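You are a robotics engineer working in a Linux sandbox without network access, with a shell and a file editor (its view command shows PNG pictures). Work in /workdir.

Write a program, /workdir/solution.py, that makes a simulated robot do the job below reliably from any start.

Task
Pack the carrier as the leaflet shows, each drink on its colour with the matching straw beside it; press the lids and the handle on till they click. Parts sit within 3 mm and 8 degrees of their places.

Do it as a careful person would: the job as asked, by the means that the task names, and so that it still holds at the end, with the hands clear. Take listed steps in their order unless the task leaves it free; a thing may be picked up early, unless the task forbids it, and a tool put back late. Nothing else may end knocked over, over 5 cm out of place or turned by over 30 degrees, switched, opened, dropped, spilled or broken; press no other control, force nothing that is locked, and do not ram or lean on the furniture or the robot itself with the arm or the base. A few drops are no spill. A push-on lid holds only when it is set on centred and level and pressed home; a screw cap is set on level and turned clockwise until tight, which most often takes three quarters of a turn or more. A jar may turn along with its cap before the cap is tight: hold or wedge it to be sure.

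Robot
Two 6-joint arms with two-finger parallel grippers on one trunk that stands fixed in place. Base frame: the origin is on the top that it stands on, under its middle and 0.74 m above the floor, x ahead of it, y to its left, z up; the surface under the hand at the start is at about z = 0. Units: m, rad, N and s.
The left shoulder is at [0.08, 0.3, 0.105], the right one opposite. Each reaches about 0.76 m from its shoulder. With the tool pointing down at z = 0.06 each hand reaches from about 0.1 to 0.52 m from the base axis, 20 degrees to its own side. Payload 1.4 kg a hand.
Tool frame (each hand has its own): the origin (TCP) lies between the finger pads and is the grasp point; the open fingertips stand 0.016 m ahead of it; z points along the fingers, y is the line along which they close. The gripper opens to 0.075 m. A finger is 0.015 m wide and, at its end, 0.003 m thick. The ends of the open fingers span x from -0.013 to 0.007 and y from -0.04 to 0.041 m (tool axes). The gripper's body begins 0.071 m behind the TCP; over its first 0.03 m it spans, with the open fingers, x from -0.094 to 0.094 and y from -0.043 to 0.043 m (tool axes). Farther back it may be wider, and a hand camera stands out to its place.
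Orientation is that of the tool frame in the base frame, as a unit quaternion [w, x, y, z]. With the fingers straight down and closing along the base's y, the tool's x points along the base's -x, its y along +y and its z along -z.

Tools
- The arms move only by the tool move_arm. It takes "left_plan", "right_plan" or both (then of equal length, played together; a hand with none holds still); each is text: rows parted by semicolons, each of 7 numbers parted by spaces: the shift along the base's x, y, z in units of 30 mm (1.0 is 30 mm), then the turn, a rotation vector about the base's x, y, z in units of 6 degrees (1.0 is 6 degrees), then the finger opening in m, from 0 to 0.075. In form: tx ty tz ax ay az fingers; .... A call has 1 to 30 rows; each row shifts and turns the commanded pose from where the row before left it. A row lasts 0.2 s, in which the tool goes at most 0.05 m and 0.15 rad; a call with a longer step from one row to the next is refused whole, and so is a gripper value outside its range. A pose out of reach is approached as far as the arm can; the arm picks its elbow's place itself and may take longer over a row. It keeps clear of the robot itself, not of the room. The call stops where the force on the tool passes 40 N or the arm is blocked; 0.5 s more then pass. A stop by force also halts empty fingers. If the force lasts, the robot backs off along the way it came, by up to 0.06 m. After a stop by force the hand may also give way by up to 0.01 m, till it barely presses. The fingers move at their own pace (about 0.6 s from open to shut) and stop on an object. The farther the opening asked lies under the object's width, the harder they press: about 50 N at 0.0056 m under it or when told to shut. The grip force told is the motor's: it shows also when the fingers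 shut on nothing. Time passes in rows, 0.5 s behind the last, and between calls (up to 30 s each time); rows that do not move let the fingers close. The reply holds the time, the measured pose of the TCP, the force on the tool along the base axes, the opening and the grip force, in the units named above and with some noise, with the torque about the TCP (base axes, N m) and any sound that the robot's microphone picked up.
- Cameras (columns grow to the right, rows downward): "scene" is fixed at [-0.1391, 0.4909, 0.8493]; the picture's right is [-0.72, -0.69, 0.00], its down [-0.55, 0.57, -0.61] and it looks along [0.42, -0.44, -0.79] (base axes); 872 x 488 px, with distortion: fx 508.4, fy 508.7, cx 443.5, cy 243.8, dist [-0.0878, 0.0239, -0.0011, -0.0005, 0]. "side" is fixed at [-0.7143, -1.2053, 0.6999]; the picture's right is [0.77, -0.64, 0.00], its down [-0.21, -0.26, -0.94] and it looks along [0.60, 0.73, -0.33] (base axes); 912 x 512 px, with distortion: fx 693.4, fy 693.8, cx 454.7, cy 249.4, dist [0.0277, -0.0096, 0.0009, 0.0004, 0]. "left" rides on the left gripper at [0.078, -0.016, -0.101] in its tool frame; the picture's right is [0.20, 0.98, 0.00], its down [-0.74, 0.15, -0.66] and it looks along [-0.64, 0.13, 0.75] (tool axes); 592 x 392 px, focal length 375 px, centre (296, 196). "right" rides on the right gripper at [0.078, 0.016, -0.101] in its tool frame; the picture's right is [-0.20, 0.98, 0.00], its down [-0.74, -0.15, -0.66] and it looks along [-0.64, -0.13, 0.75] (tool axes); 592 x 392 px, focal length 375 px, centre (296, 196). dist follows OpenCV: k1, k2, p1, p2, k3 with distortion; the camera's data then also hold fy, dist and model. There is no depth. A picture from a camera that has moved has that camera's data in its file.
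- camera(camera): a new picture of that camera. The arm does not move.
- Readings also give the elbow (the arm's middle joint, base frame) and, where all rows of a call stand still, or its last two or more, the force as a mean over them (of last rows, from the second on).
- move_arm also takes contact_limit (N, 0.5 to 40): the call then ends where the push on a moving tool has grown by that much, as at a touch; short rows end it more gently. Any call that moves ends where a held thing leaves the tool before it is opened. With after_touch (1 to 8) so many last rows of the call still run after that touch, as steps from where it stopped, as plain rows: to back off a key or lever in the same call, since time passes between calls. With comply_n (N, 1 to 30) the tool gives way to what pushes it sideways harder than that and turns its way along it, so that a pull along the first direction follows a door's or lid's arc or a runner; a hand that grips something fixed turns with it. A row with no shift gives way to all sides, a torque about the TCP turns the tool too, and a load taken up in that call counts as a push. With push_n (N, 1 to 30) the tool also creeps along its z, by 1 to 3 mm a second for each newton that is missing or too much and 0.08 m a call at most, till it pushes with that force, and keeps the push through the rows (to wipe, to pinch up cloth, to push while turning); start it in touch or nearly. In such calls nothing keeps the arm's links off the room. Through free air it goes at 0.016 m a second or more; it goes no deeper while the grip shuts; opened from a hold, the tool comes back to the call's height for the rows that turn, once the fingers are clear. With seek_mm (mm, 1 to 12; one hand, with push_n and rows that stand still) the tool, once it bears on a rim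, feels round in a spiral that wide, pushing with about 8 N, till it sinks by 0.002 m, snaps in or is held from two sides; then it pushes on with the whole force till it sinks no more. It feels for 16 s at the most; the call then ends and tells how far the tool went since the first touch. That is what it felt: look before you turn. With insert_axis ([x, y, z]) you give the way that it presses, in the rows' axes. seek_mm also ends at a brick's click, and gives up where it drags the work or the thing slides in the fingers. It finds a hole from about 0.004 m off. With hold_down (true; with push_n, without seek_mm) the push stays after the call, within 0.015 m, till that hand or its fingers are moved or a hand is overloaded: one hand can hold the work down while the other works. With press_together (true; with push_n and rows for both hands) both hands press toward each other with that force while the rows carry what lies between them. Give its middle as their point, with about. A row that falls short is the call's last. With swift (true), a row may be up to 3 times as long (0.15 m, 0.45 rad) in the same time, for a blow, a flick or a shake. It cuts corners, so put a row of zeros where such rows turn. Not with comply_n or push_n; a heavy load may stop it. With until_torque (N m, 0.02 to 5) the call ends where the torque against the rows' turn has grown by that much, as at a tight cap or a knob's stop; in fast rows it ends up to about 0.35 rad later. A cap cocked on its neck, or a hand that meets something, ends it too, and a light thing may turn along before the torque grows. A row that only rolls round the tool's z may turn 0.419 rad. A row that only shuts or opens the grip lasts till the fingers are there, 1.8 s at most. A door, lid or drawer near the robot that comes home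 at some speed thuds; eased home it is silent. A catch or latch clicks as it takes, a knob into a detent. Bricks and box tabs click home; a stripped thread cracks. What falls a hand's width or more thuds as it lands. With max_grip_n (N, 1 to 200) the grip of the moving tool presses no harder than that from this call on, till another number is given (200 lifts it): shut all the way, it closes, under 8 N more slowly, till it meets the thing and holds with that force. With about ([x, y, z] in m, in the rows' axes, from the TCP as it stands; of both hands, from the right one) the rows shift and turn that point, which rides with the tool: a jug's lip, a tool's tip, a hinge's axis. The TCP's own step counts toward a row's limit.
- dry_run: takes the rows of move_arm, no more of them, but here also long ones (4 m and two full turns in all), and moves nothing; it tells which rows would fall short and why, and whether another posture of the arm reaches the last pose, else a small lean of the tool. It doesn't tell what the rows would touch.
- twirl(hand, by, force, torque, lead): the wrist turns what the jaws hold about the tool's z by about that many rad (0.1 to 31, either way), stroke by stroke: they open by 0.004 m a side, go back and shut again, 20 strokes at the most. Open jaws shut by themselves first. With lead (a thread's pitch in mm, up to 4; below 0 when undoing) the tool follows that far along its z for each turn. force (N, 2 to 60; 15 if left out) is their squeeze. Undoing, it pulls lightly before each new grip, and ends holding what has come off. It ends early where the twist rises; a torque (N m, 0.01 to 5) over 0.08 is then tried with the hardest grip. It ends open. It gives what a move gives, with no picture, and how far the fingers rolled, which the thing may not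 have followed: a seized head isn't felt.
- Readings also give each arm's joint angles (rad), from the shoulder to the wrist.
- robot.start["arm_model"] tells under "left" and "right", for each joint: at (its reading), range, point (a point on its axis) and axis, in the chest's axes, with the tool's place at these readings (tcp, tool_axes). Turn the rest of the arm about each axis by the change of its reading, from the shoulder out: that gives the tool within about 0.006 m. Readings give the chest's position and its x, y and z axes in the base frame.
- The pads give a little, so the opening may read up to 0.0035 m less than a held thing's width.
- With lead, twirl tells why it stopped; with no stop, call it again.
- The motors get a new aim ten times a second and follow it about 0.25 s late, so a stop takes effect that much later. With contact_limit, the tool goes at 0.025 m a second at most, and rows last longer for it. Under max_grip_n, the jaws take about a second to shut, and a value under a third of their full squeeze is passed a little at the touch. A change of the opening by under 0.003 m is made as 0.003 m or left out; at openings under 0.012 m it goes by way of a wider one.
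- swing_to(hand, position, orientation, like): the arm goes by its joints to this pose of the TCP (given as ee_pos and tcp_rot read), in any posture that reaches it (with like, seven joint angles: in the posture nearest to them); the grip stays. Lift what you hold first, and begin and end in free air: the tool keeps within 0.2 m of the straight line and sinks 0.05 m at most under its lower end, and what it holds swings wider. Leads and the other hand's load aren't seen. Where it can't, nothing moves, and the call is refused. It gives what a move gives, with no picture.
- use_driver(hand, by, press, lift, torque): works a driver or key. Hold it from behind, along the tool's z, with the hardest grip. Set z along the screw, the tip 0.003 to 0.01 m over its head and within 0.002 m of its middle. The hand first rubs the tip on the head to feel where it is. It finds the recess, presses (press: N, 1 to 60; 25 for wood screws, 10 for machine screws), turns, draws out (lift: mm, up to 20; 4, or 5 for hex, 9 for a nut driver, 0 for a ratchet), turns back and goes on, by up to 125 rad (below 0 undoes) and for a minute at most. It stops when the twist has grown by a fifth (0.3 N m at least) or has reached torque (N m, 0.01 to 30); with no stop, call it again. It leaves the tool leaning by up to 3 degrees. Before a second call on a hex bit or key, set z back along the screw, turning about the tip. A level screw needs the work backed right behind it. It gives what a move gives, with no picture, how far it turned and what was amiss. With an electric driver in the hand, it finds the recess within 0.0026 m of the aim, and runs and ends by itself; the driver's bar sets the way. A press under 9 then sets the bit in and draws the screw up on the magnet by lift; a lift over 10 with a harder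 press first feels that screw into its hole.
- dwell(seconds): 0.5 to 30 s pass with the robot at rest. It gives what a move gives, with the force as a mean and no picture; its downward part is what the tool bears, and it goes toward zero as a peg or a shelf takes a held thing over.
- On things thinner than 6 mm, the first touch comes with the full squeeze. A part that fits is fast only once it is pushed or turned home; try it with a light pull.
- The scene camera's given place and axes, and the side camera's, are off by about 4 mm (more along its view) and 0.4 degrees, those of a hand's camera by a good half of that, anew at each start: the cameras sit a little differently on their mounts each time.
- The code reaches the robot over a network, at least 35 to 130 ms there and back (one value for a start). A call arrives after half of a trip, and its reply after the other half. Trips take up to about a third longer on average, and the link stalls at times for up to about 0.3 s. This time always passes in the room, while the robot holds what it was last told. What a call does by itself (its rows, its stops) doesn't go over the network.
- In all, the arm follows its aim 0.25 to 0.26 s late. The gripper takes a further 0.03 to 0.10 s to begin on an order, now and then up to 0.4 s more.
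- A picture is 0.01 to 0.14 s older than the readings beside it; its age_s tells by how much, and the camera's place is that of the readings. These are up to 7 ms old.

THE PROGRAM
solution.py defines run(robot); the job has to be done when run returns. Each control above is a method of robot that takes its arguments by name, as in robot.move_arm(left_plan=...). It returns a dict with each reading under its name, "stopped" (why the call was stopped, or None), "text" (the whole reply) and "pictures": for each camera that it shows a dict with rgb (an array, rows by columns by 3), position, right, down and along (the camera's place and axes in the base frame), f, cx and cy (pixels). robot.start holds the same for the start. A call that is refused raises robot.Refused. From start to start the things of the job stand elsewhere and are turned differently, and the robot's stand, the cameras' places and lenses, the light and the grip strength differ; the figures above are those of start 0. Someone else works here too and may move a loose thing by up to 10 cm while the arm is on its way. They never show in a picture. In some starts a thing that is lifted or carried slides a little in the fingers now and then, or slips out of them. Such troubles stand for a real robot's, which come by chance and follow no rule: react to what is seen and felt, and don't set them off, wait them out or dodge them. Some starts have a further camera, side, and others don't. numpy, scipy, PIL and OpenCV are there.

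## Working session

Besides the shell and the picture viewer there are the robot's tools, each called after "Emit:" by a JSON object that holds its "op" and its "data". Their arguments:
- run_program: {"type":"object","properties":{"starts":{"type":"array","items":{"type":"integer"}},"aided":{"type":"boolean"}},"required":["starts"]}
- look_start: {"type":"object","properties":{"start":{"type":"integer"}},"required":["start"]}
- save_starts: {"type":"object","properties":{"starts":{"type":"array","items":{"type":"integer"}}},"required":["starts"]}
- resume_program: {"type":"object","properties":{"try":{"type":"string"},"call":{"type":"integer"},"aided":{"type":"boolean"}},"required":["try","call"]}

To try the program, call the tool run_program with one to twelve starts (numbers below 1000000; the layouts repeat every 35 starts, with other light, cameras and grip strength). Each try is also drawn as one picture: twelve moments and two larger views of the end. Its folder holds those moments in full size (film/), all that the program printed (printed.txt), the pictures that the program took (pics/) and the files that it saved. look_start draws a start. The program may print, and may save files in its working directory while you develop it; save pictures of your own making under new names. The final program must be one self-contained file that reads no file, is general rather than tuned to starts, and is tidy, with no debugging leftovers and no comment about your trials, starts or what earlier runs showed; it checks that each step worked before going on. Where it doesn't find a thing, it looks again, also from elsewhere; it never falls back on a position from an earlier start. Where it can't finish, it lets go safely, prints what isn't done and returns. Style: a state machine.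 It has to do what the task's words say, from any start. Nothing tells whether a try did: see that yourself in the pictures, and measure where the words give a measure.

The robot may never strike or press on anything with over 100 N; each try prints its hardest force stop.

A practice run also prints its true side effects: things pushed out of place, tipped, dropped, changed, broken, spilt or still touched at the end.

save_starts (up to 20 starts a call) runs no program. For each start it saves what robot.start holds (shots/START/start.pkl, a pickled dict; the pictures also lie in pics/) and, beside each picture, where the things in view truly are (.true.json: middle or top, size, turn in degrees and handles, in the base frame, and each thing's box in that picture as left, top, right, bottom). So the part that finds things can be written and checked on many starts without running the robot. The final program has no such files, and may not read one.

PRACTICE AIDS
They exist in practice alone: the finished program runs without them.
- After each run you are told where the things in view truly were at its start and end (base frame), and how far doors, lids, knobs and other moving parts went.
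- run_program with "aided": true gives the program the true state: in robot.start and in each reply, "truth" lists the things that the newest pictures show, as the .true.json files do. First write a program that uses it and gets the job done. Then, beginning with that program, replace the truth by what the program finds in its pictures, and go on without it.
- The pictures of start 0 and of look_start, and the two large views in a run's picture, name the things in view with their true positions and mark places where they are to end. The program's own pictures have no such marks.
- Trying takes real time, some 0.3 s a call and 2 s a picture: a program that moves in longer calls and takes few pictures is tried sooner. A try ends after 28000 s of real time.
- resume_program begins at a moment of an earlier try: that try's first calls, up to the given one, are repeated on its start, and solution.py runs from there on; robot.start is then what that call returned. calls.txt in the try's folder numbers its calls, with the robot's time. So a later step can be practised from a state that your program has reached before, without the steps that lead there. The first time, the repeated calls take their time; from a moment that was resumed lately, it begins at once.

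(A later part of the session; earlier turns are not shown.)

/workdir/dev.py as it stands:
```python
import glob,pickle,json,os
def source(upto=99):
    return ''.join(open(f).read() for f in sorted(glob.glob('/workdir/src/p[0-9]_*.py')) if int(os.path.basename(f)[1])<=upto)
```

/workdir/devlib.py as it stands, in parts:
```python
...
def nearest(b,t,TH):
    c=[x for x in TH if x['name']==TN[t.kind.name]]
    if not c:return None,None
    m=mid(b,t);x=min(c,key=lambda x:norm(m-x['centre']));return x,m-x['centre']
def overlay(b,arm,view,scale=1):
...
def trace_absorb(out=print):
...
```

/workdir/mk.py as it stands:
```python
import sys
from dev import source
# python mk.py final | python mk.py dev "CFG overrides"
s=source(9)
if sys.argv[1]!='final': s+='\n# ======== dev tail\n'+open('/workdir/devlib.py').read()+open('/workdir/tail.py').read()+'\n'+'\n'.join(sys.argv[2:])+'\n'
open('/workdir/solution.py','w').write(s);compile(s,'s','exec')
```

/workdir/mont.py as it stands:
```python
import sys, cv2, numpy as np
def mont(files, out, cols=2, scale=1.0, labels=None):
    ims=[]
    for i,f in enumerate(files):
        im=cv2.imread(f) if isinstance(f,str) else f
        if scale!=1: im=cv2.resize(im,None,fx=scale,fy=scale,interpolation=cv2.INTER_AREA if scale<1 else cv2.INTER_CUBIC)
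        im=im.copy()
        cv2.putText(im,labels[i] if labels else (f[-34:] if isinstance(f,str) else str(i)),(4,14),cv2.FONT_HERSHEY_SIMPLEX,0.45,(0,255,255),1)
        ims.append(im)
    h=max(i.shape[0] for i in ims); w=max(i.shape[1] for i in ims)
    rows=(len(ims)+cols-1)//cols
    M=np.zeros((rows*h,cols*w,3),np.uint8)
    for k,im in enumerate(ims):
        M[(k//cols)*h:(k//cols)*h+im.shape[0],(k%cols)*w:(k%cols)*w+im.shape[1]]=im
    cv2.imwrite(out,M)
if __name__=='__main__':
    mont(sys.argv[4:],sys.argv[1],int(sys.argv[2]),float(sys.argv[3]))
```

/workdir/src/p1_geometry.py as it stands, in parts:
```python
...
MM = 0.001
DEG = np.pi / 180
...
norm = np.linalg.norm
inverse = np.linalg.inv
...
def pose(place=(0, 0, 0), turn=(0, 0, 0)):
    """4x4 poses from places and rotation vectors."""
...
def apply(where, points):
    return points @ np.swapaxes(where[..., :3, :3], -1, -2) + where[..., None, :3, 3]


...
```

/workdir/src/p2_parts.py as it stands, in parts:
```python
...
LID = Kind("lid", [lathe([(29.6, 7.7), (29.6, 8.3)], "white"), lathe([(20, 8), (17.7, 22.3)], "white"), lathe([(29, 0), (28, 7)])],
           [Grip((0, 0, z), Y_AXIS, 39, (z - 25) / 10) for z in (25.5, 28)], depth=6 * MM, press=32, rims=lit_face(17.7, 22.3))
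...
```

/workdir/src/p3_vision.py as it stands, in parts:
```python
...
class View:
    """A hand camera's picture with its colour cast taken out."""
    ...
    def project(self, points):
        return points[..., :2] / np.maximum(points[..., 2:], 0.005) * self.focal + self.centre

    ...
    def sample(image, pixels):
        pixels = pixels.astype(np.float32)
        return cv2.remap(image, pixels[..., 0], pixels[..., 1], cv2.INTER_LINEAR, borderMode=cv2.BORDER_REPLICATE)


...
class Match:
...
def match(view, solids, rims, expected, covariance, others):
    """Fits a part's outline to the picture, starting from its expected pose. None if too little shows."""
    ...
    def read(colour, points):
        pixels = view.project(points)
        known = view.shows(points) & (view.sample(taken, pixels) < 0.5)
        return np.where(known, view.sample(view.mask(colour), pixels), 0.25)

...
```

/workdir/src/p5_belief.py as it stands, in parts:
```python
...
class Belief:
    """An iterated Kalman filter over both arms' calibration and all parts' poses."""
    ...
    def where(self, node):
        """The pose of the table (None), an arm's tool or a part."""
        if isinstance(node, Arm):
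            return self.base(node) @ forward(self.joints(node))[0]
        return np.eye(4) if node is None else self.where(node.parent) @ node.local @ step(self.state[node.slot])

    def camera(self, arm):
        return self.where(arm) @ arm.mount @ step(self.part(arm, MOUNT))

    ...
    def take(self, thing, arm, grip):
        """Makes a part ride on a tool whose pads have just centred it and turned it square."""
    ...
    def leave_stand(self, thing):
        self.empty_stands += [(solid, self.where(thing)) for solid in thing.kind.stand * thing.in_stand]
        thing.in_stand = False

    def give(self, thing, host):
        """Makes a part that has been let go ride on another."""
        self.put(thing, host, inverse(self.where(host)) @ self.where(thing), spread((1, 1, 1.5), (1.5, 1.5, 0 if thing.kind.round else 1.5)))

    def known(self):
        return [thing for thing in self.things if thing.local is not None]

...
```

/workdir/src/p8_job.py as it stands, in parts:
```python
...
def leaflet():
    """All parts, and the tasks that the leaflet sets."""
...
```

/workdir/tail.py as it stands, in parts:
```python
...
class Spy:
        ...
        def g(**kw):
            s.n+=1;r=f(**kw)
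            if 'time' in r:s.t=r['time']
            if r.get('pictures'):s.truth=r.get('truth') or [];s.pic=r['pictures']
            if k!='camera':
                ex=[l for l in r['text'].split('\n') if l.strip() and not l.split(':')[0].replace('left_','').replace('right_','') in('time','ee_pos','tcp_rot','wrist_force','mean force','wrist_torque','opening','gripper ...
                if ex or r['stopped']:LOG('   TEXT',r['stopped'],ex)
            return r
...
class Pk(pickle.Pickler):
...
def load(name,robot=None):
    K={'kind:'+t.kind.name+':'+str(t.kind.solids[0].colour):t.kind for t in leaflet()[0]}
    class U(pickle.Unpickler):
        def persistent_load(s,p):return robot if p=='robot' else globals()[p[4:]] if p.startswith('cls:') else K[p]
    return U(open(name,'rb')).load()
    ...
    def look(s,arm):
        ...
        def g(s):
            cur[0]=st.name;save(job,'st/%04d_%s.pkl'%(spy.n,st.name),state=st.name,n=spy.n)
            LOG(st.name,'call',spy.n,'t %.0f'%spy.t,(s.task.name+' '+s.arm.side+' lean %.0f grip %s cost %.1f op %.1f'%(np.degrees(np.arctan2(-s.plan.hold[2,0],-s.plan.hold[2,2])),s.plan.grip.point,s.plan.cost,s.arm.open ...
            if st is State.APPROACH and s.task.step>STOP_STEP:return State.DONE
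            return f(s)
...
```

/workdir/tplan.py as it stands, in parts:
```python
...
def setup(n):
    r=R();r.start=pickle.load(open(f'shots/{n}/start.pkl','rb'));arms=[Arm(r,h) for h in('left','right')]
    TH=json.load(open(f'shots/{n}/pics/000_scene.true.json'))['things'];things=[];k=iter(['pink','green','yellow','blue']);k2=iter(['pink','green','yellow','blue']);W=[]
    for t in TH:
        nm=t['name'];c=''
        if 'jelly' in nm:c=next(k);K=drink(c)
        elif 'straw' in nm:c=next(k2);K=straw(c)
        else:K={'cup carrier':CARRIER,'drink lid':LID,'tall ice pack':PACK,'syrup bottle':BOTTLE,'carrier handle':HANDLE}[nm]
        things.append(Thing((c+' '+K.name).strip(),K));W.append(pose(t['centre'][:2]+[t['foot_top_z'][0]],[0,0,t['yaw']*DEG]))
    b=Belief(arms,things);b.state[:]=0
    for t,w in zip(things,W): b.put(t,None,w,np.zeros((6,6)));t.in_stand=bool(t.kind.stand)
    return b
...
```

```bash
cd /workdir; grep -v '^     ' runs/010_start5/log.txt | cut -c1-215 | awk '/^CHOOSE/{n++} n==0{print} n==1{print}' | head -60; echo ......;  grep -v '^     ' runs/010_start5/log.txt | cut -c1-215 | awk '/^CHOOSE/{n++} n==5{print}'
```

```text
RAISE call 0 t 0 
  look 1 left 0.1s  missing [] unknown 16
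  look 2 right 0.1s  missing [] unknown 16
SURVEY call 6 t 7 
  look 3 left 1.9s  missing [] unknown 13
SURVEY call 8 t 13 
  look 4 right 0.7s  missing [] unknown 13
SURVEY call 10 t 20 
  look 5 right 1.1s  missing [] unknown 10
SURVEY call 12 t 26 
  look 6 left 0.9s  missing [] unknown 5
SURVEY call 14 t 31 
  look 7 right 0.6s  missing [] unknown 4
SURVEY call 16 t 38 
  look 8 right 0.2s  missing [] unknown 4
SURVEY call 18 t 43 
  look 9 left 0.4s  missing [] unknown 4
SURVEY call 22 t 52 
  look 10 left 0.2s  missing [] unknown 4
SURVEY call 26 t 62 
  look 11 left 0.3s  missing [] unknown 4
SURVEY call 30 t 73 
  look 12 right 0.3s  missing [] unknown 4
SURVEY call 33 t 85 
  look 13 right 0.5s  missing [] unknown 3
SURVEY call 35 t 88 
  look 14 right 0.2s  missing [] unknown 3
SURVEY call 37 t 93 
  look 15 left 0.4s  missing [] unknown 3
SURVEY call 40 t 102 
  look 16 left 0.3s  missing [] unknown 3
SURVEY call 42 t 109 
  look 17 left 0.5s  missing [] unknown 1
SURVEY call 44 t 115 
  look 18 left 0.3s  missing [] unknown 1
SURVEY call 46 t 121 
  look 19 right 0.1s  missing [] unknown 1
SURVEY call 51 t 135 
  look 20 left 0.2s  missing [] unknown 1
SURVEY call 53 t 139 
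  look 21 right 0.3s  missing [] unknown 1
SURVEY call 55 t 142 
  look 22 right 0.4s  missing [] unknown 1
SURVEY call 58 t 150 
  look 23 left 0.3s  missing [] unknown 1
SURVEY call 60 t 153 
  look 24 right 0.4s  missing [] unknown 1
SURVEY call 63 t 160 
  look 25 right 0.4s  missing [] unknown 1
SURVEY call 65 t 163 
  look 26 right 0.1s  missing [] unknown 1
SURVEY call 69 t 177 
  look 27 left 0.3s  missing [] unknown 1
SURVEY call 71 t 180 
  look 28 left 0.4s  missing [] unknown 1
SURVEY call 73 t 185 
  look 29 right 0.1s  missing [] unknown 1
SURVEY call 75 t 189 
  look 30 left 0.3s  missing [] unknown 1
SURVEY call 77 t 195 
......
CHOOSE call 190 t 372 blue drink left lean 7 grip (0, 0, 72) cost 0.0 op 63.7
APPROACH call 190 t 372 lid of the pink drink left lean 15 grip (0, 0, 28) cost 1.8 op 63.7
  look 66 left 0.4s part lid 2 seen 1 true [360.  -7.  14.] tilt 0 yaw -90.0 err-vs-host [-2.1  0.6 -1. ] missing [] unknown 0
  look 67 left 0.3s part lid 2 seen 1 true [360.  -7.  14.] tilt 0 yaw -90.0 err-vs-host [-2.1  0.6 -1. ] missing [] unknown 0
GRASP call 197 t 383 lid of the pink drink left lean 15 grip (0, 0, 28) cost 1.8 op 58.8
  look 68 left 0.3s part lid 2 seen 1 true [360.  -7.  14.] tilt 0 yaw -90.0 err-vs-host [-2.2  0.6 -1.1] missing [] unknown 0
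  settle 2 steps [-0.6  1.7 -4.1] [ 0.3  0.4 -0. ] -> [-1.1  0.4  1.1] [-0.2  0.2  0.1] 1.0
LIFT call 201 t 386 lid of the pink drink left lean 15 grip (0, 0, 28) cost 1.8 op 39.5
   send 7 tcp [368.9  -9.1  47.1] lag [ -2.6 -27.7 -14.8  10.5   8.7   3.1] F [ 0.3  0.6 -3.1] op 39.5
  look 69 left 0.3s part lid 2 seen 1 true [359.  -6.  31.] tilt 1 yaw -90.0 err-vs-host [-2.1  1.3 -0.4] | off [ 102.9 -137.7  -70. ] tilt 3.1 doubt [1.4 0.6 1.1] missing [] unknown 0
CARRY call 203 t 388 lid of the pink drink left lean 15 grip (0, 0, 28) cost 1.8 op 39.5
ALIGN call 206 t 395 lid of the pink drink left lean 15 grip (0, 0, 28) cost 1.8 op 39.5
  look 70 left 0.3s part lid 2 seen 1 true [414. 157. 116.] tilt 2 yaw -86.0 err-vs-host [ 0.1  1.2 -1.2] | off [ 1.1 -1.3 18.1] tilt 0.3 doubt [1.2 0.6 0.7] missing [] unknown 0
  look 71 left 0.4s part lid 2 seen 1 true [414. 158. 108.] tilt 2 yaw -86.0 err-vs-host [-0.3  1.  -2. ] | off [-0.1 -1.1  9.3] tilt 0.4 doubt [1.2 0.6 0.7] missing [] unknown 0
  look 72 right 0.4s part lid 2 seen 0 true [414. 158. 108.] tilt 2 yaw -86.0 err-vs-host [-0.2  1.  -2.1] | off [-0.  -1.   9.2] tilt 0.5 doubt [1.2 0.6 0.7] missing [] unknown 0
  settle 1 steps [ 0.9  0.5 -0.2] [ 0.1 -0.5 -0. ] -> [ 0.1 -0.5 -0.2] [-0.1 -0.3  0.3] 0.6
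INSERT call 212 t 405 lid of the pink drink left lean 15 grip (0, 0, 28) cost 1.8 op 39.5
   send 7 tcp [426.1 154.2 113.1] lag [  0.6 -15.2  24.2 -23.8   4.7  -4.2] F [ 7.2 -1.9  4. ] op 39.5
  look 73 left 0.3s part lid 2 seen 1 true [416. 158.  99.] tilt 2 yaw -86.0 err-vs-host [-1.1  0.1 -2.2] | off [ 1.1 -0.4  0.1] tilt 0.1 doubt [1.2 0.6 0.7] missing [] unknown 0
PRESS call 214 t 407 lid of the pink drink left lean 15 grip (0, 0, 28) cost 1.8 op 39.5
   send 3 tcp [426.  155.3 113.3] lag [-1.1 19.7 37.1 -0.9  7.4 -3.8] F [ 5.1 -1.4  9.2] op 39.5
   send 3 tcp [426.  156.3 111.9] lag [-1.9 52.6 49.7 22.7  6.6 -3.6] F [ 1.7 -1.2 13.3] op 39.5
   TEXT None ['heard: snap']
   send 3 tcp [424.8 155.8 110.6] lag [-0.7 86.6 61.1 45.9  8.8 -3.4] F [ 2.6 -1.5 18.9] op 39.5
   send 3 tcp [423.8 157.3 108.6] lag [ -1.9 113.   81.3  57.7   9.7  -4.9] F [-1.2  0.3 21.8] op 39.5
   send 3 tcp [422.5 157.2 104.3] lag [ -1.  132.5 102.7  69.5  10.9  -5. ] F [ 1.3 -1.1 28. ] op 39.5
   send 7 tcp [425.7 155.3 111.8] lag [-0.9 15.8  6.1  7.3  5.2  3.8] F [-1.4  0.4  2.1] op 39.5
  look 74 left 0.3s part lid 2 seen 1 true [415. 159.  97.] tilt 0 yaw -86.0 err-vs-host [-0.8 -0.1 -1.3] | off [ 0.  -0.5 -1. ] tilt 0.3 doubt [1.2 0.6 0.7] missing [] unknown 0
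RELEASE call 221 t 415 lid of the pink drink left lean 15 grip (0, 0, 28) cost 1.8 op 39.5
   send 1 tcp [425.5 154.6 112.2] lag [-0.6 16.8  6.7  7.6  6.3  3.8] F [-1.   0.4  0.9] op 51.4
   send 11 tcp [411.1 166.2 165.5] lag [  5.3 -17.5 -19.    9.9  -8.4   6.7] F [-0.8 -1.7 -2.6] op 51.4
CHECK call 223 t 419 lid of the pink drink left lean 15 grip (0, 0, 28) cost 1.8 op 51.4
  look 75 left 0.4s part lid 2 seen 1 true [415. 158.  97.] tilt 0 yaw -86.0 err-vs-host [-0.2  1.4 -1.1] | off [-0.4  0.2 -0.8] tilt 1.4 doubt [0.8 0.5 0.8] missing [] unknown 0
```

```bash
cd /workdir; cat > lg.py <<'EOF'
# python lg.py run [task substring] [v]  : compact log
import sys,re
L=open(f'runs/{sys.argv[1]}/log.txt').read().split('\n');key=sys.argv[2] if len(sys.argv)>2 else '';v=sys.argv[3] if len(sys.argv)>3 else ''
on=not key
for l in L:
    m=re.match(r'^([A-Z]+) call (\d+) t (\d+) ?(.*)',l)
    if m:
        on=key in l and (m[1]!='CHOOSE')
        if on:print(l if m[1]=='APPROACH' else '%s %s t%s %s'%(m[1],m[2],m[3],l[l.rfind('op '):] if m[4] else ''))
        continue
    if not on:continue
    if l.startswith('     ') and 'm' not in v:continue
    if l.startswith('   send') and 's' not in v:continue
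    l=re.sub(r' missing \[\]| unknown 0|\d\.\ds part [a-z]+ ?[a-z0-9]*(?= seen)','',l);print(re.sub(r'\s+',' ',l).replace('[ ','[')[:200])
EOF
cat > ov.py <<'EOF'
import sys;from mont import mont
r=sys.argv[1];a=sys.argv[2:];sc=1
if a[0].startswith('x'):sc=float(a.pop(0)[1:])
fs=[f'runs/{x.split(":")[0] if ":" in x else r}/ov/%03d.jpg'%int(x.split(':')[-1]) for x in a];mont(fs,'view/a.png',3 if len(fs)>4 else 2,sc,a)
EOF
python lg.py 010_start5 'lid of the green' m; python lg.py 010_start2 'green drink' m;  python lg.py 010_start5 'pink drink' | head -22; for s in 2 5 8; do grep -E '^  look|^CHOOSE' runs/010_start$s/log.txt | awk '/CHOOSE/{exit}{printf "%s ", $NF}'; echo; done
```

```text
APPROACH call 256 t 471 lid of the green drink left lean 15 grip (0, 0, 28) cost 1.9 op 51.4
 lid 3 n 63 sup 0.97 nis 3 [1.2 -0.1 -0.2] [-0. 0. 0.]
 lid 4 n 121 sup 0.93 nis 1 [-0.3 -0.1 -0. ] [-0. 0. 0.]
 pink straw n 50 sup 1.00 nis 5 [2.9 -1.1 -0. ] [0.4 -0. 0. ]
 handle n 86 sup 1.00 nis 3 [-0.4 -1. -0. ] [0.2 -0.2 1.7]
 look 85 left seen 1 true [265. -95. 14.] tilt 0 yaw -90.0 err-vs-host [-2.6 -0.1 -5. ] missing ['yellow drink']
 lid 3 n 64 sup 0.98 nis 6 [0.1 0.7 -0.4] [0. 0. -0.]
 lid 4 n 132 sup 0.96 nis 1 [-0. 0.1 -0.1] [-0. 0.1 0. ]
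 pink straw n 54 sup 1.00 nis 8 [5.4 -1.7 -0. ] [0.1 0.3 0. ]
 handle n 79 sup 1.00 nis 1 [-0.3 -1. -0. ] [0.1 -0.2 1.3]
 look 86 left seen 1 true [265. -95. 14.] tilt 0 yaw -90.0 err-vs-host [-2.6 -0.1 -5. ] missing ['yellow drink']
GRASP 263 t482 op 58.4
 lid 3 n 56 sup 0.93 nis 5 [0.2 -0.7 -0.3] [0. 0. 0.]
 lid 4 n 149 sup 0.91 nis 6 [-0.6 -0.3 0. ] [0. 0.1 -0. ]
 pink straw n 28 sup 0.89 nis 1 [2.7 -1. -0. ] [-0.3 0.1 -0. ]
 look 87 left seen 1 true [265. -95. 14.] tilt 0 yaw -90.0 err-vs-host [-2.6 -0.1 -5. ] missing ['yellow drink']
 settle 1 steps [1.3 2.3 -3.9] [0.2 0.3 0.1] -> [-0.1 -0.5 0.5] [-0.5 0.5 0. ] 0.7
LIFT 266 t485 op 39.5
 lid 3 n 77 sup 0.97 nis 18 [1.9 0.6 -0.2] [-0. 0. 0.]
 lid 4 n 135 sup 0.65 nis 2 [-0.5 0.3 0.8] [0.6 0.9 0.1]
 pink straw n 44 sup 1.00 nis 17 [6.2 -0.4 0. ] [-0. 0.3 0. ]
 look 88 left seen 1 true [265. -94. 33.] tilt 1 yaw -90.0 err-vs-host [-2.1 0.5 -4.1] | off [221.7 -108.5 -49.7] tilt 3.0 doubt [0.7 1.5 1.8] missing ['yellow drink']
CARRY 268 t487 op 39.5
ALIGN 270 t494 op 39.5
 carrier n 139 sup 0.72 nis 7 [-0.9 -0.3 0.1] [0.1 0.2 -0.3]
 green drink n 29 sup 0.48 nis 48 [0.7 2.3 1. ] [-1.1 3.9 0. ]
 blue drink n 40 sup 0.70 nis 14 [-0.7 0.4 0.7] [-0.5 -1. -0. ]
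 lid 1 n 62 sup 0.77 nis 4 [1.8 -0.4 -0.3] [0.1 0. 0. ]
 lid 2 n 47 sup 0.77 nis 15 [3.7 0.4 -1.3] [-0.1 -0.9 0. ]
 lid 3 n 83 sup 0.78 nis 6 [-1.9 0.4 -0. ] [0. 0. -0.]
 lid 4 n 134 sup 0.81 nis 0 [0.2 -0.4 -0.3] [-0.2 -0.1 0.2]
 green straw n 64 sup 0.84 nis 4 [2.2 -0.9 -0. ] [0.2 0.1 -0. ]
 blue straw n 28 sup 0.96 nis 0 [0.1 0.3 -0. ] [0.2 -0.1 0. ]
 look 89 left seen 1 true [295. 142. 121.] tilt 4 yaw -71.0 err-vs-host [-3.8 3.1 -6.6] | off [-5. -3.7 17.5] tilt 4.2 doubt [1.2 1.2 3.1] missing ['yellow drink']
 carrier n 156 sup 0.71 nis 2 [-0.2 -0. 0.1] [0. 0.1 -0.2]
 green drink n 30 sup 0.47 nis 12 [4.5 -0.8 0.7] [-0.9 -4.2 0. ]
 blue drink n 39 sup 0.72 nis 32 [-0. -1. -2.8] [-0.6 -0.8 -0. ]
 lid 1 n 53 sup 0.72 nis 6 [1.8 -0.4 -0.4] [-0.1 -0. -0. ]
 lid 2 n 42 sup 0.74 nis 10 [2.7 -0. -0.7] [-0.8 -0.9 0. ]
 lid 3 n 81 sup 0.79 nis 3 [-0.7 0. -0. ] [0. 0. -0.]
 lid 4 n 135 sup 0.73 nis 0 [-0.1 0.1 0.1] [0.1 0.1 -0.1]
 green straw n 49 sup 0.84 nis 5 [2.4 -1.3 -0. ] [0.3 0.1 -0. ]
 blue straw n 21 sup 1.00 nis 0 [0. 0. -0.] [0.1 -0.1 0. ]
 look 90 left seen 1 true [299. 140. 109.] tilt 8 yaw -71.0 err-vs-host [-3.8 3.8 -6.5] | off [0.6 -0.3 6.1] tilt 3.4 doubt [0.9 0.8 3.1] missing ['yellow drink']
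 carrier n 284 sup 0.83 nis 1 [-0.1 -0.2 0.4] [-0. 0. 0.1]
 green drink n 35 sup 0.57 nis 50 [-1.1 -3. 0.8] [1.1 -0.3 -0. ]
 lid 1 n 69 sup 0.83 nis 10 [-0.1 1.8 0.8] [0.4 -0.1 0. ]
 lid 2 n 59 sup 0.66 nis 6 [0.1 1.7 -0.1] [-0.1 0.3 0. ]
 lid 4 n 53 sup 0.47 nis 121 [1. 1.1 -2.1] [8. -0.3 -0.2]
 bottle n 25 sup 0.88 nis 2 [-0.7 -1.1 -0. ] [-0. -0. 0.]
 look 91 right seen 1 true [300. 139. 110.] tilt 8 yaw -71.0 err-vs-host [-0.6 5.3 -13.5] | off [0.9 4.2 0.4] tilt 11.3 doubt [1. 2.9 2.9] missing ['yellow drink']
 settle 8 steps [-4.1 -1.4 8.6] [-8.5 -7.4 -0.3] -> [-0.4 0.7 -0.8] [-1.7 -1.1 -0.7] 1.7
INSERT 283 t510 op 39.5
 carrier n 149 sup 0.69 nis 12 [0.9 0.5 0.1] [0. 0.1 -0.1]
 blue drink n 41 sup 0.63 nis 15 [0.6 1.3 3.5] [2. 0.4 -0. ]
 lid 1 n 48 sup 0.71 nis 3 [0.8 -0.3 -0.7] [0.2 -0.3 -0. ]
 lid 2 n 46 sup 0.89 nis 9 [3.4 -0.5 -1.3] [-0.4 -0.7 0. ]
 lid 3 n 82 sup 0.90 nis 1 [0.1 -0.6 -0.1] [0. -0. -0.]
 lid 4 n 134 sup 0.85 nis 93 [0. -1. 2.6] [-7.5 -2.3 0.2]
 green straw n 71 sup 0.87 nis 3 [1.9 -1.1 -0. ] [0.1 0.1 -0. ]
 blue straw n 36 sup 0.89 nis 1 [0.1 -0.5 0. ] [-0.2 0.2 0. ]
 look 92 left seen 1 true [293. 140. 107.] tilt 4 yaw -71.0 err-vs-host [0.1 4.3 -10.6] | off [2.3 -0.5 0. ] tilt 7.8 doubt [0.8 3. 2.4] missing ['yellow drink']
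PRESS 285 t513 op 39.5
 carrier n 144 sup 0.56 nis 4 [-0.6 -0.4 0.2] [0. 0.2 0. ]
 blue drink n 41 sup 0.66 nis 11 [-3.4 0.6 0.6] [-0.4 2.3 -0. ]
 lid 1 n 46 sup 0.74 nis 4 [1.7 -0.7 -0.5] [-0.1 0. 0. ]
 lid 2 n 44 sup 0.91 nis 12 [3.5 -0.1 -1. ] [0. -0.6 0. ]
 lid 3 n 83 sup 0.92 nis 3 [0.1 0.6 -0.1] [0. -0. -0.]
 lid 4 n 130 sup 0.92 nis 107 [-0.5 1. 0.1] [4.6 2.6 -0.1]
 green straw n 72 sup 0.86 nis 4 [2. -0.9 -0. ] [0.2 0.1 -0. ]
 blue straw n 41 sup 0.93 nis 5 [1.7 -0.7 -0. ] [0.2 0.2 0. ]
 look 93 left seen 1 true [293. 141. 103.] tilt 3 yaw -70.0 err-vs-host [0.7 3.7 -11.1] | off [1.4 -1.3 -4.5] tilt 3.6 doubt [0.8 2.8 2.5] missing ['yellow drink']
RELEASE 292 t521 op 39.5
CHECK 294 t526 op 51.4
 carrier n 173 sup 0.76 nis 11 [0.6 1.3 0.2] [-0. 0.1 0.3]
 blue drink n 29 sup 0.52 nis 20 [-0.2 0.5 1.2] [-0.6 -0.1 -0. ]
 yellow drink n 23 sup 0.48 nis 13 [2. 1.7 2. ] [-1.4 0.7 -0. ]
 lid 1 n 96 sup 0.80 nis 2 [0.4 -0.4 -0.6] [0.3 0.4 0. ]
 lid 2 n 46 sup 0.85 nis 6 [2.9 -0.5 -1.6] [-0.2 -0.7 0. ]
 lid 3 n 77 sup 0.92 nis 3 [-0.7 -0. -0.1] [0. -0. -0.]
 lid 4 n 115 sup 0.61 nis 24 [0.3 3.3 -2. ] [8.1 -1.8 -0. ]
 green straw n 60 sup 1.00 nis 4 [0.7 -0.8 -0. ] [0.1 0. -0. ]
 blue straw n 57 sup 0.98 nis 2 [-0.6 0.6 -0.1] [-0.1 -0. -0. ]
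 handle n 37 sup 1.00 nis 5 [0.3 0.2 0. ] [-0.3 0.2 1.3]
 look 94 left seen 1 true [294. 143. 101.] tilt 10 yaw -68.0 err-vs-host [0.3 2.8 -9.5] | off [-1.3 0.1 -5. ] tilt 4.1 doubt [0.8 1.7 2.1]
APPROACH call 167 t 324 green drink left lean 7 grip (0, 0, 72) cost 0.0 op 63.6
 green drink n 141 sup 0.72 nis 2 [-0.1 0.8 0. ] [0.1 -0. 0. ]
 bottle n 59 sup 0.81 nis 8 [1.1 -0.8 -0. ] [-0.1 -0. -0. ]
 ice pack n 47 sup 1.00 nis 5 [-0.2 0.2 0. ] [0. -0. -0.5]
 look 55 left seen 1 true [321. 415. 46.] tilt 0 yaw -85.0 err-vs-host [0.1 0.3 1.1]
 bottle n 37 sup 1.00 nis 2 [0.3 0.4 -0. ] [-0.1 0. 0. ]
 ice pack n 44 sup 1.00 nis 2 [0.1 0.7 -0. ] [0. 0. 0.2]
 look 56 left seen 0 true [321. 415. 46.] tilt 0 yaw -85.0 err-vs-host [0.2 0.3 1.1]
GRASP 173 t334 op 72.5
 ice pack n 68 sup 0.63 nis 3 [0.3 0.7 -0.1] [-0. 0. 0.2]
 look 57 left seen 0 true [321. 415. 46.] tilt 0 yaw -85.0 err-vs-host [0.2 0.3 1.1] missing ['green drink']
SETBACK the part isn't between the fingers
RECOVER 174 t334 op 72.5

APPROACH call 87 t 222 pink drink left lean 15 grip (0, 0, 72) cost 0.2 op 74.9
 look 34 left seen 1 true [231. 453. 46.] tilt 0 yaw -89.0 err-vs-host [1.1 2.2 0.8] unknown 1
 look 35 left seen 1 true [231. 453. 46.] tilt 0 yaw -89.0 err-vs-host [1.1 2.2 0.8] unknown 1
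GRASP 94 t238 op 74.9
 look 36 left seen 1 true [231. 453. 46.] tilt 0 yaw -89.0 err-vs-host [1.1 2.2 0.8] unknown 1
 settle 1 steps [2.2 0.7 -0.9] [0.2 -0.4 0. ] -> [0.2 0.2 0.1] [0.1 -0.4 0.1] 0.2
LIFT 97 t242 op 51.4
 look 37 left seen 1 true [228. 449. 67.] tilt 1 yaw -89.0 err-vs-host [0.5 1.8 0.5] | off [165.9 -305.5 15.9] tilt 1.4 doubt [0.6 0.5 0.8] unknown 1
CARRY 99 t244 op 51.4
ALIGN 101 t251 op 51.4
 look 38 left seen 0 true [417. 157. 79.] tilt 3 yaw -145.0 err-vs-host [-1.1 -0.5 0.7] | off [0.2 1.7 28.1] tilt 0.2 doubt [0.4 0.4 0.8] missing ['pink drink'] unknown 1
 look 39 left seen 0 true [416. 157. 72.] tilt 3 yaw -145.0 err-vs-host [-0.6 -0.1 0.6] | off [0.8 1.3 21. ] tilt 0.4 doubt [0.4 0.4 0.8] missing ['pink drink'] unknown 1
 settle 1 steps [0.7 1.3 1. ] [-0.1 -0.4 -0. ] -> [0.3 -0.4 1.3] [-0.3 -0.3 0.6] 0.9
INSERT 105 t254 op 51.4
 look 40 left seen 0 true [416. 157. 50.] tilt 2 yaw -146.0 err-vs-host [-0.7 -0. 0.8] | off [0.7 1.3 -0.8] tilt 0.1 doubt [0.4 0.4 0.8] missing ['pink drink'] unknown 1
RELEASE 107 t256 op 51.4
CHECK 109 t261 op 63.3
 look 41 left seen 1 true [415. 158. 50.] tilt 0 yaw -145.0 err-vs-host [0.2 -0.1 1. ] | off [0.4 0.5 -0.6] tilt 0.4 doubt [0.6 0.5 0.7] unknown 1
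APPROACH call 190 t 372 lid of the pink drink left lean 15 grip (0, 0, 28) cost 1.8 op 63.7
 look 66 left seen 1 true [360. -7. 14.] tilt 0 yaw -90.0 err-vs-host [-2.1 0.6 -1. ]
 look 67 left seen 1 true [360. -7. 14.] tilt 0 yaw -90.0 err-vs-host [-2.1 0.6 -1. ]
GRASP 197 t383 op 58.8
16 16 14 12 9 8 7 6 5 5 5 5 4 3 3 2 2 2 2 2 2 2 2 2 1 1 0 0 
16 16 13 13 10 5 4 4 4 4 4 4 3 3 3 3 1 1 1 1 1 1 1 1 1 1 1 1 1 1 1 1 1 
16 16 15 15 11 4 3 3 2 2 2 2 2 2 1 1 1 1 1 0 0 0 
```

```bash
cd /workdir; python ov.py 010_start5 x1.5 38 89 91 010_start2:57
```

```text
(no output)
```

View /workdir/view/a.png

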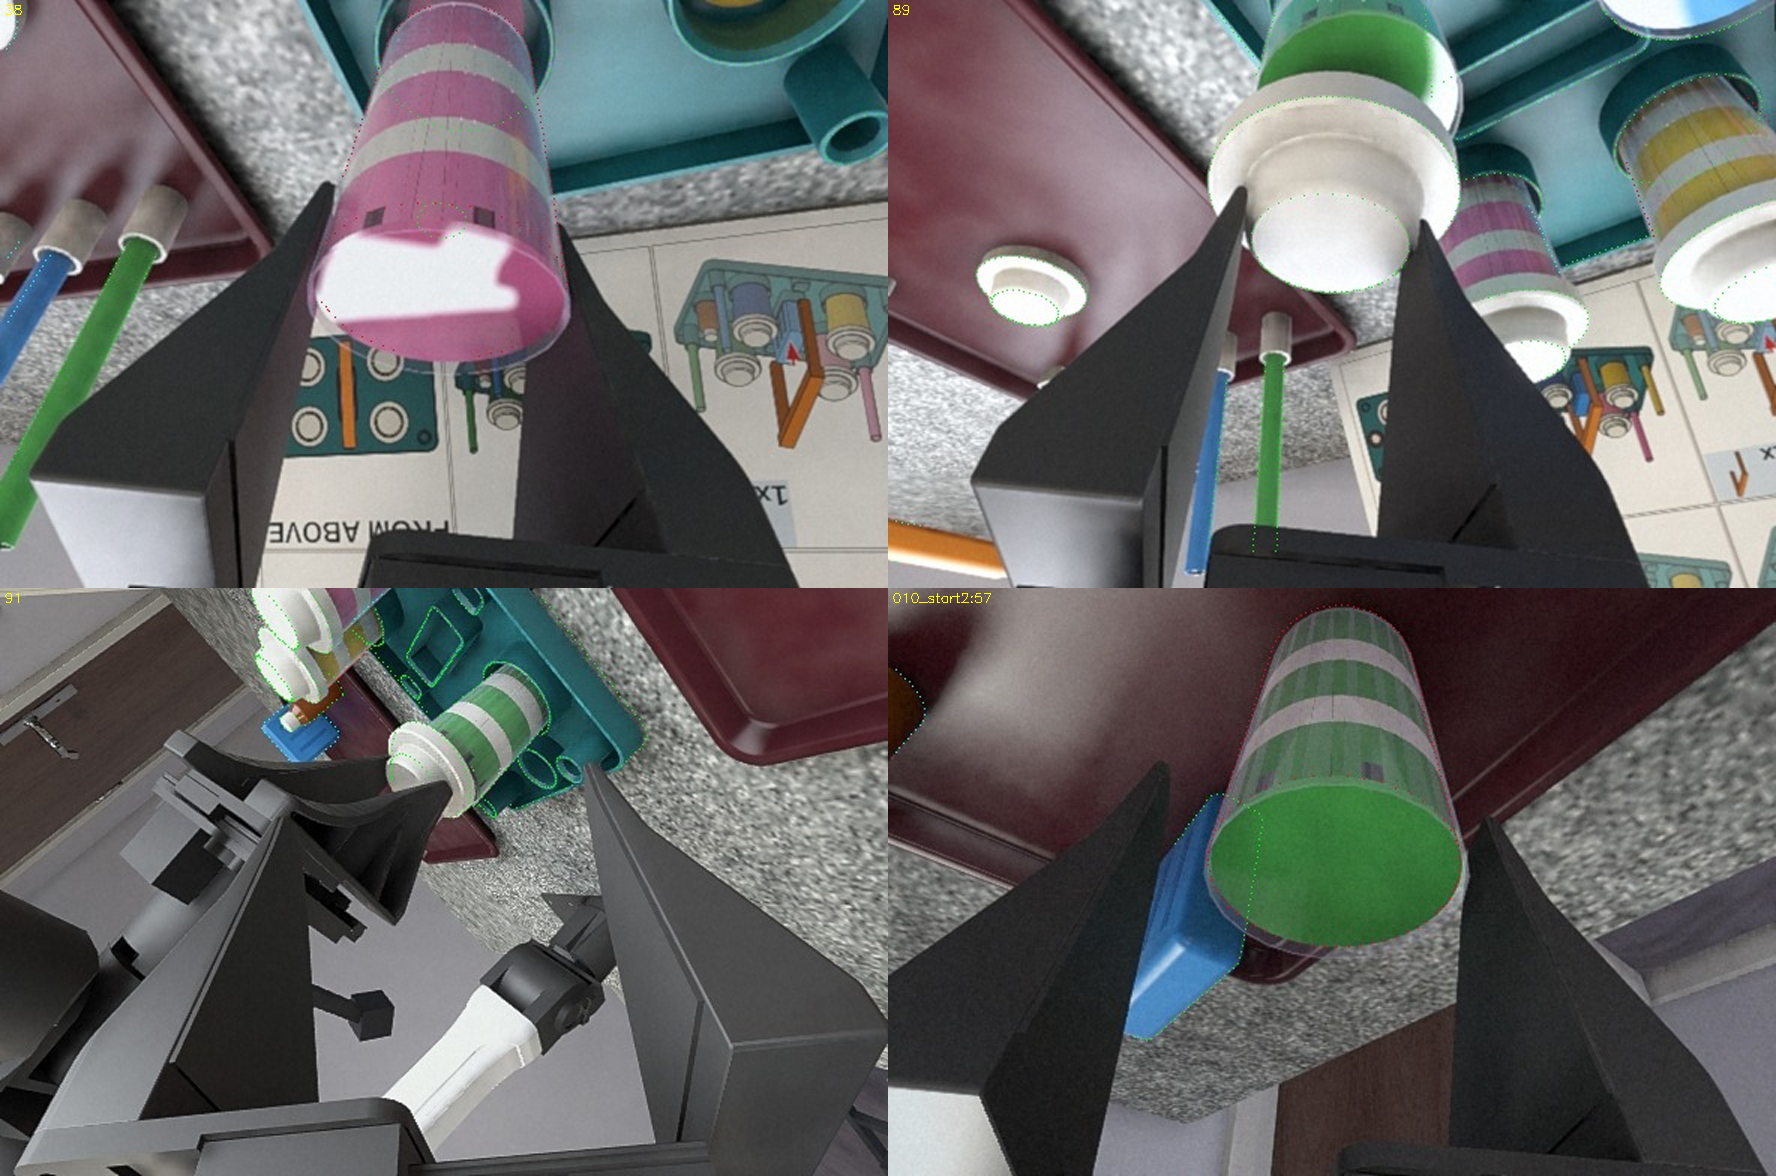

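```bash
cd /workdir
cat > rp.py <<'EOF'
# replay a run's looks with the current vision code.  python rp.py run [v] ; import for helpers
from dev import source
import glob,sys,os
exec(source(9));exec(open('devlib.py').read());exec(open('tail.py').read())
def events(run):
    E=[]
    for f in sorted(glob.glob(f'runs/{run}/st/*.pkl')):
        nm=os.path.basename(f)
        if nm.startswith('look') or nm.split('_')[1][:-4] in('LIFT','RELEASE'):
            d=load(f);d['name']=nm;E.append(d)
    return sorted(E,key=lambda d:(d['n'],'state' in d))
def replay(run,upto=10**9):
    E=events(run);j0=E[0]['job'];arms=j0.arms;things,tasks=leaflet();b=Belief(arms,things);N={t.name:t for t in things}
    for d in E:
        j=d['job']
        for a,o in zip(arms,j.arms):a.q,a.aim,a.opening=o.q.copy(),o.aim.copy(),o.opening
        part=task=None
        if j.part is not None and j.part.local is not None:
            part=N[j.part.name];task=next(t for t in tasks if t.name==j.task.name)
            if part.kind is LID:
                c=[t for t in b.known() if t.kind is LID];part=min(c,key=lambda t:norm(b.where(t)[:3,3]-j.belief.where(j.part)[:3,3])) if c else None
            task.part=part
        if 'state' in d:
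            arm=arms[j.arms.index(j.arm)]
            if part is None or part.local is None:continue
            if d['state']=='LIFT':b.take(part,arm,j.plan.grip);b.leave_stand(part)
            else:b.give(part,task.host,task.local)
            continue
        arm=next(a for a in arms if a.side==d['side']);arm.shoot=lambda:d['pic'];b.heed=[t for t in(part,task and task.host) if t]
        if b.looks>=upto:return
        v=b.look(arm);yield d,b,arm,v,part,task
def true_pose(x):return pose(x['centre'][:2]+[x['foot_top_z'][0]],[0,0,x['yaw']*DEG])
if __name__=='__main__':
    run=sys.argv[1];V=len(sys.argv)>2
    if V:trace_absorb()
    os.makedirs(f'runs/rp/ov',exist_ok=True);U=[];M={};errs={}
    for d,b,arm,v,part,task in replay(run):
        cv2.imwrite('runs/rp/ov/%03d.jpg'%b.looks,overlay(b,arm,v),[1,92]);U.append(sum(t.local is None for t in b.things))
        for t in b.known():
            if t.missing:M.setdefault(t.name,[]).append(b.looks)
        o=''
        if part is not None and part.local is not None and isinstance(part.parent,Arm) and norm((inverse(b.where(task.host)@task.local)@b.where(part))[:2,3])<.02:
            x,y=nearest(b,part,d['truth']),nearest(b,task.host,d['truth'])
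            if x[0] and y[0]:e=(x[1]-y[1])*1000;errs.setdefault(part.kind.name,[]).append(np.r_[e,np.degrees(np.arccos(b.where(part)[2,2]))-x[0]['tilt'],b.looks]);o=e
        if V:print('look',b.looks,arm.side,part and part.name,o,[t.name for t in b.known() if t.missing])
    print(run,'unknown',U[:U.index(0)+1] if 0 in U else U[:35],[t.name for t in b.things if t.local is None],'missing',M)
    for k,e in errs.items():e=np.array(e);print('  ',k,len(e),'mean',e.mean(0)[:4],'rms',np.sqrt((e**2).mean(0))[:4],'worst',e[norm(e[:,:2],axis=1).argmax()])
EOF
cat > an12.py <<'EOF'
from rp import *
from mont import mont
ims=[];zs=np.arange(0,86,.25);P=[]
for run in('010_start2','010_start5','010_start8'):
  for d in events(run):
    j=d['job'];b=j.belief
    if 'pic' not in d or j.part is None or j.part.parent is not None or j.part.kind.name!='drink':continue
    arm=j.arm;v=View(d['pic']);w=inverse(b.camera(arm))@b.where(j.part);eye=inverse(w)[:3,3];a0=np.arctan2(eye[1],eye[0])
    A=a0+np.linspace(-1.2,1.2,120);r=22+4.2*(zs-1.8)/79.6+.8
    pts=np.stack([r[:,None]*np.cos(A),r[:,None]*np.sin(A),zs[:,None]+0*A],-1)*MM
    im=v.sample(v.rgb,v.project(apply(w,pts.reshape(-1,3))).reshape(len(zs),-1,2));ims.append(im[::-1,:,::-1].clip(0,255).astype(np.uint8))
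    s=(im.max(2)-im.min(2))[:,30:90].mean(1);g=gaussian_filter1d(s,2,order=1);pk=[zs[i] for i in range(1,len(zs)-1) if abs(g[i])>1.2 and abs(g[i])>=max(abs(g[i-1]),abs(g[i+1]))]
    print(j.part.name,np.round(np.degrees(np.arctan2(eye[2]-.04,norm(eye[:2])))),pk)
mont(ims[::3],'view/a.png',12,1)
EOF
python an12.py | awk 'NR%2==1' | sed 's/np.float64//g'
```

```text
yellow drink 61.0 [(27.75), (39.75), (55.5), (66.5), (84.0)]
yellow drink 54.0 [(26.75), (38.5), (54.75), (65.5), (78.25), (83.25), (85.25)]
pink drink 52.0 [(25.5), (36.5), (53.75), (64.5), (82.75)]
blue drink 68.0 [(55.75), (67.0), (84.25)]
blue drink 60.0 [(25.75), (38.0), (53.75), (64.75), (82.5), (84.75)]
green drink 59.0 [(54.0), (65.75), (83.5), (85.0)]
pink drink 55.0 [(35.0), (51.25), (62.25), (80.25)]
pink drink 47.0 [(6.25), (24.75), (36.5), (53.5), (64.25), (78.25), (82.5), (85.25)]
yellow drink 52.0 [(26.0), (37.5), (54.25), (65.0), (78.0), (83.0), (85.25)]
green drink 54.0 [(35.5), (51.75), (63.5), (81.5), (84.25)]
green drink 47.0 [(8.25), (25.5), (37.75), (54.0), (65.25), (78.0), (83.0)]
blue drink 58.0 [(22.75), (35.75), (52.25), (63.75), (81.75), (84.5)]
pink drink 54.0 [(26.0), (37.5), (54.25), (64.75), (84.5)]
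pink drink 47.0 [(5.5), (24.25), (36.0), (53.0), (64.0), (78.0), (81.75)]
yellow drink 58.0 [(8.5), (26.25), (38.0), (54.5), (65.5), (78.25), (83.75), (84.75)]
blue drink 55.0 [(36.75), (52.75), (64.0), (77.75), (82.0)]
blue drink 47.0 [(25.5), (37.25), (53.75), (64.75), (78.25), (82.75), (85.25)]
green drink 45.0 [(24.25), (36.5), (53.0), (64.25), (82.25), (85.25)]
```

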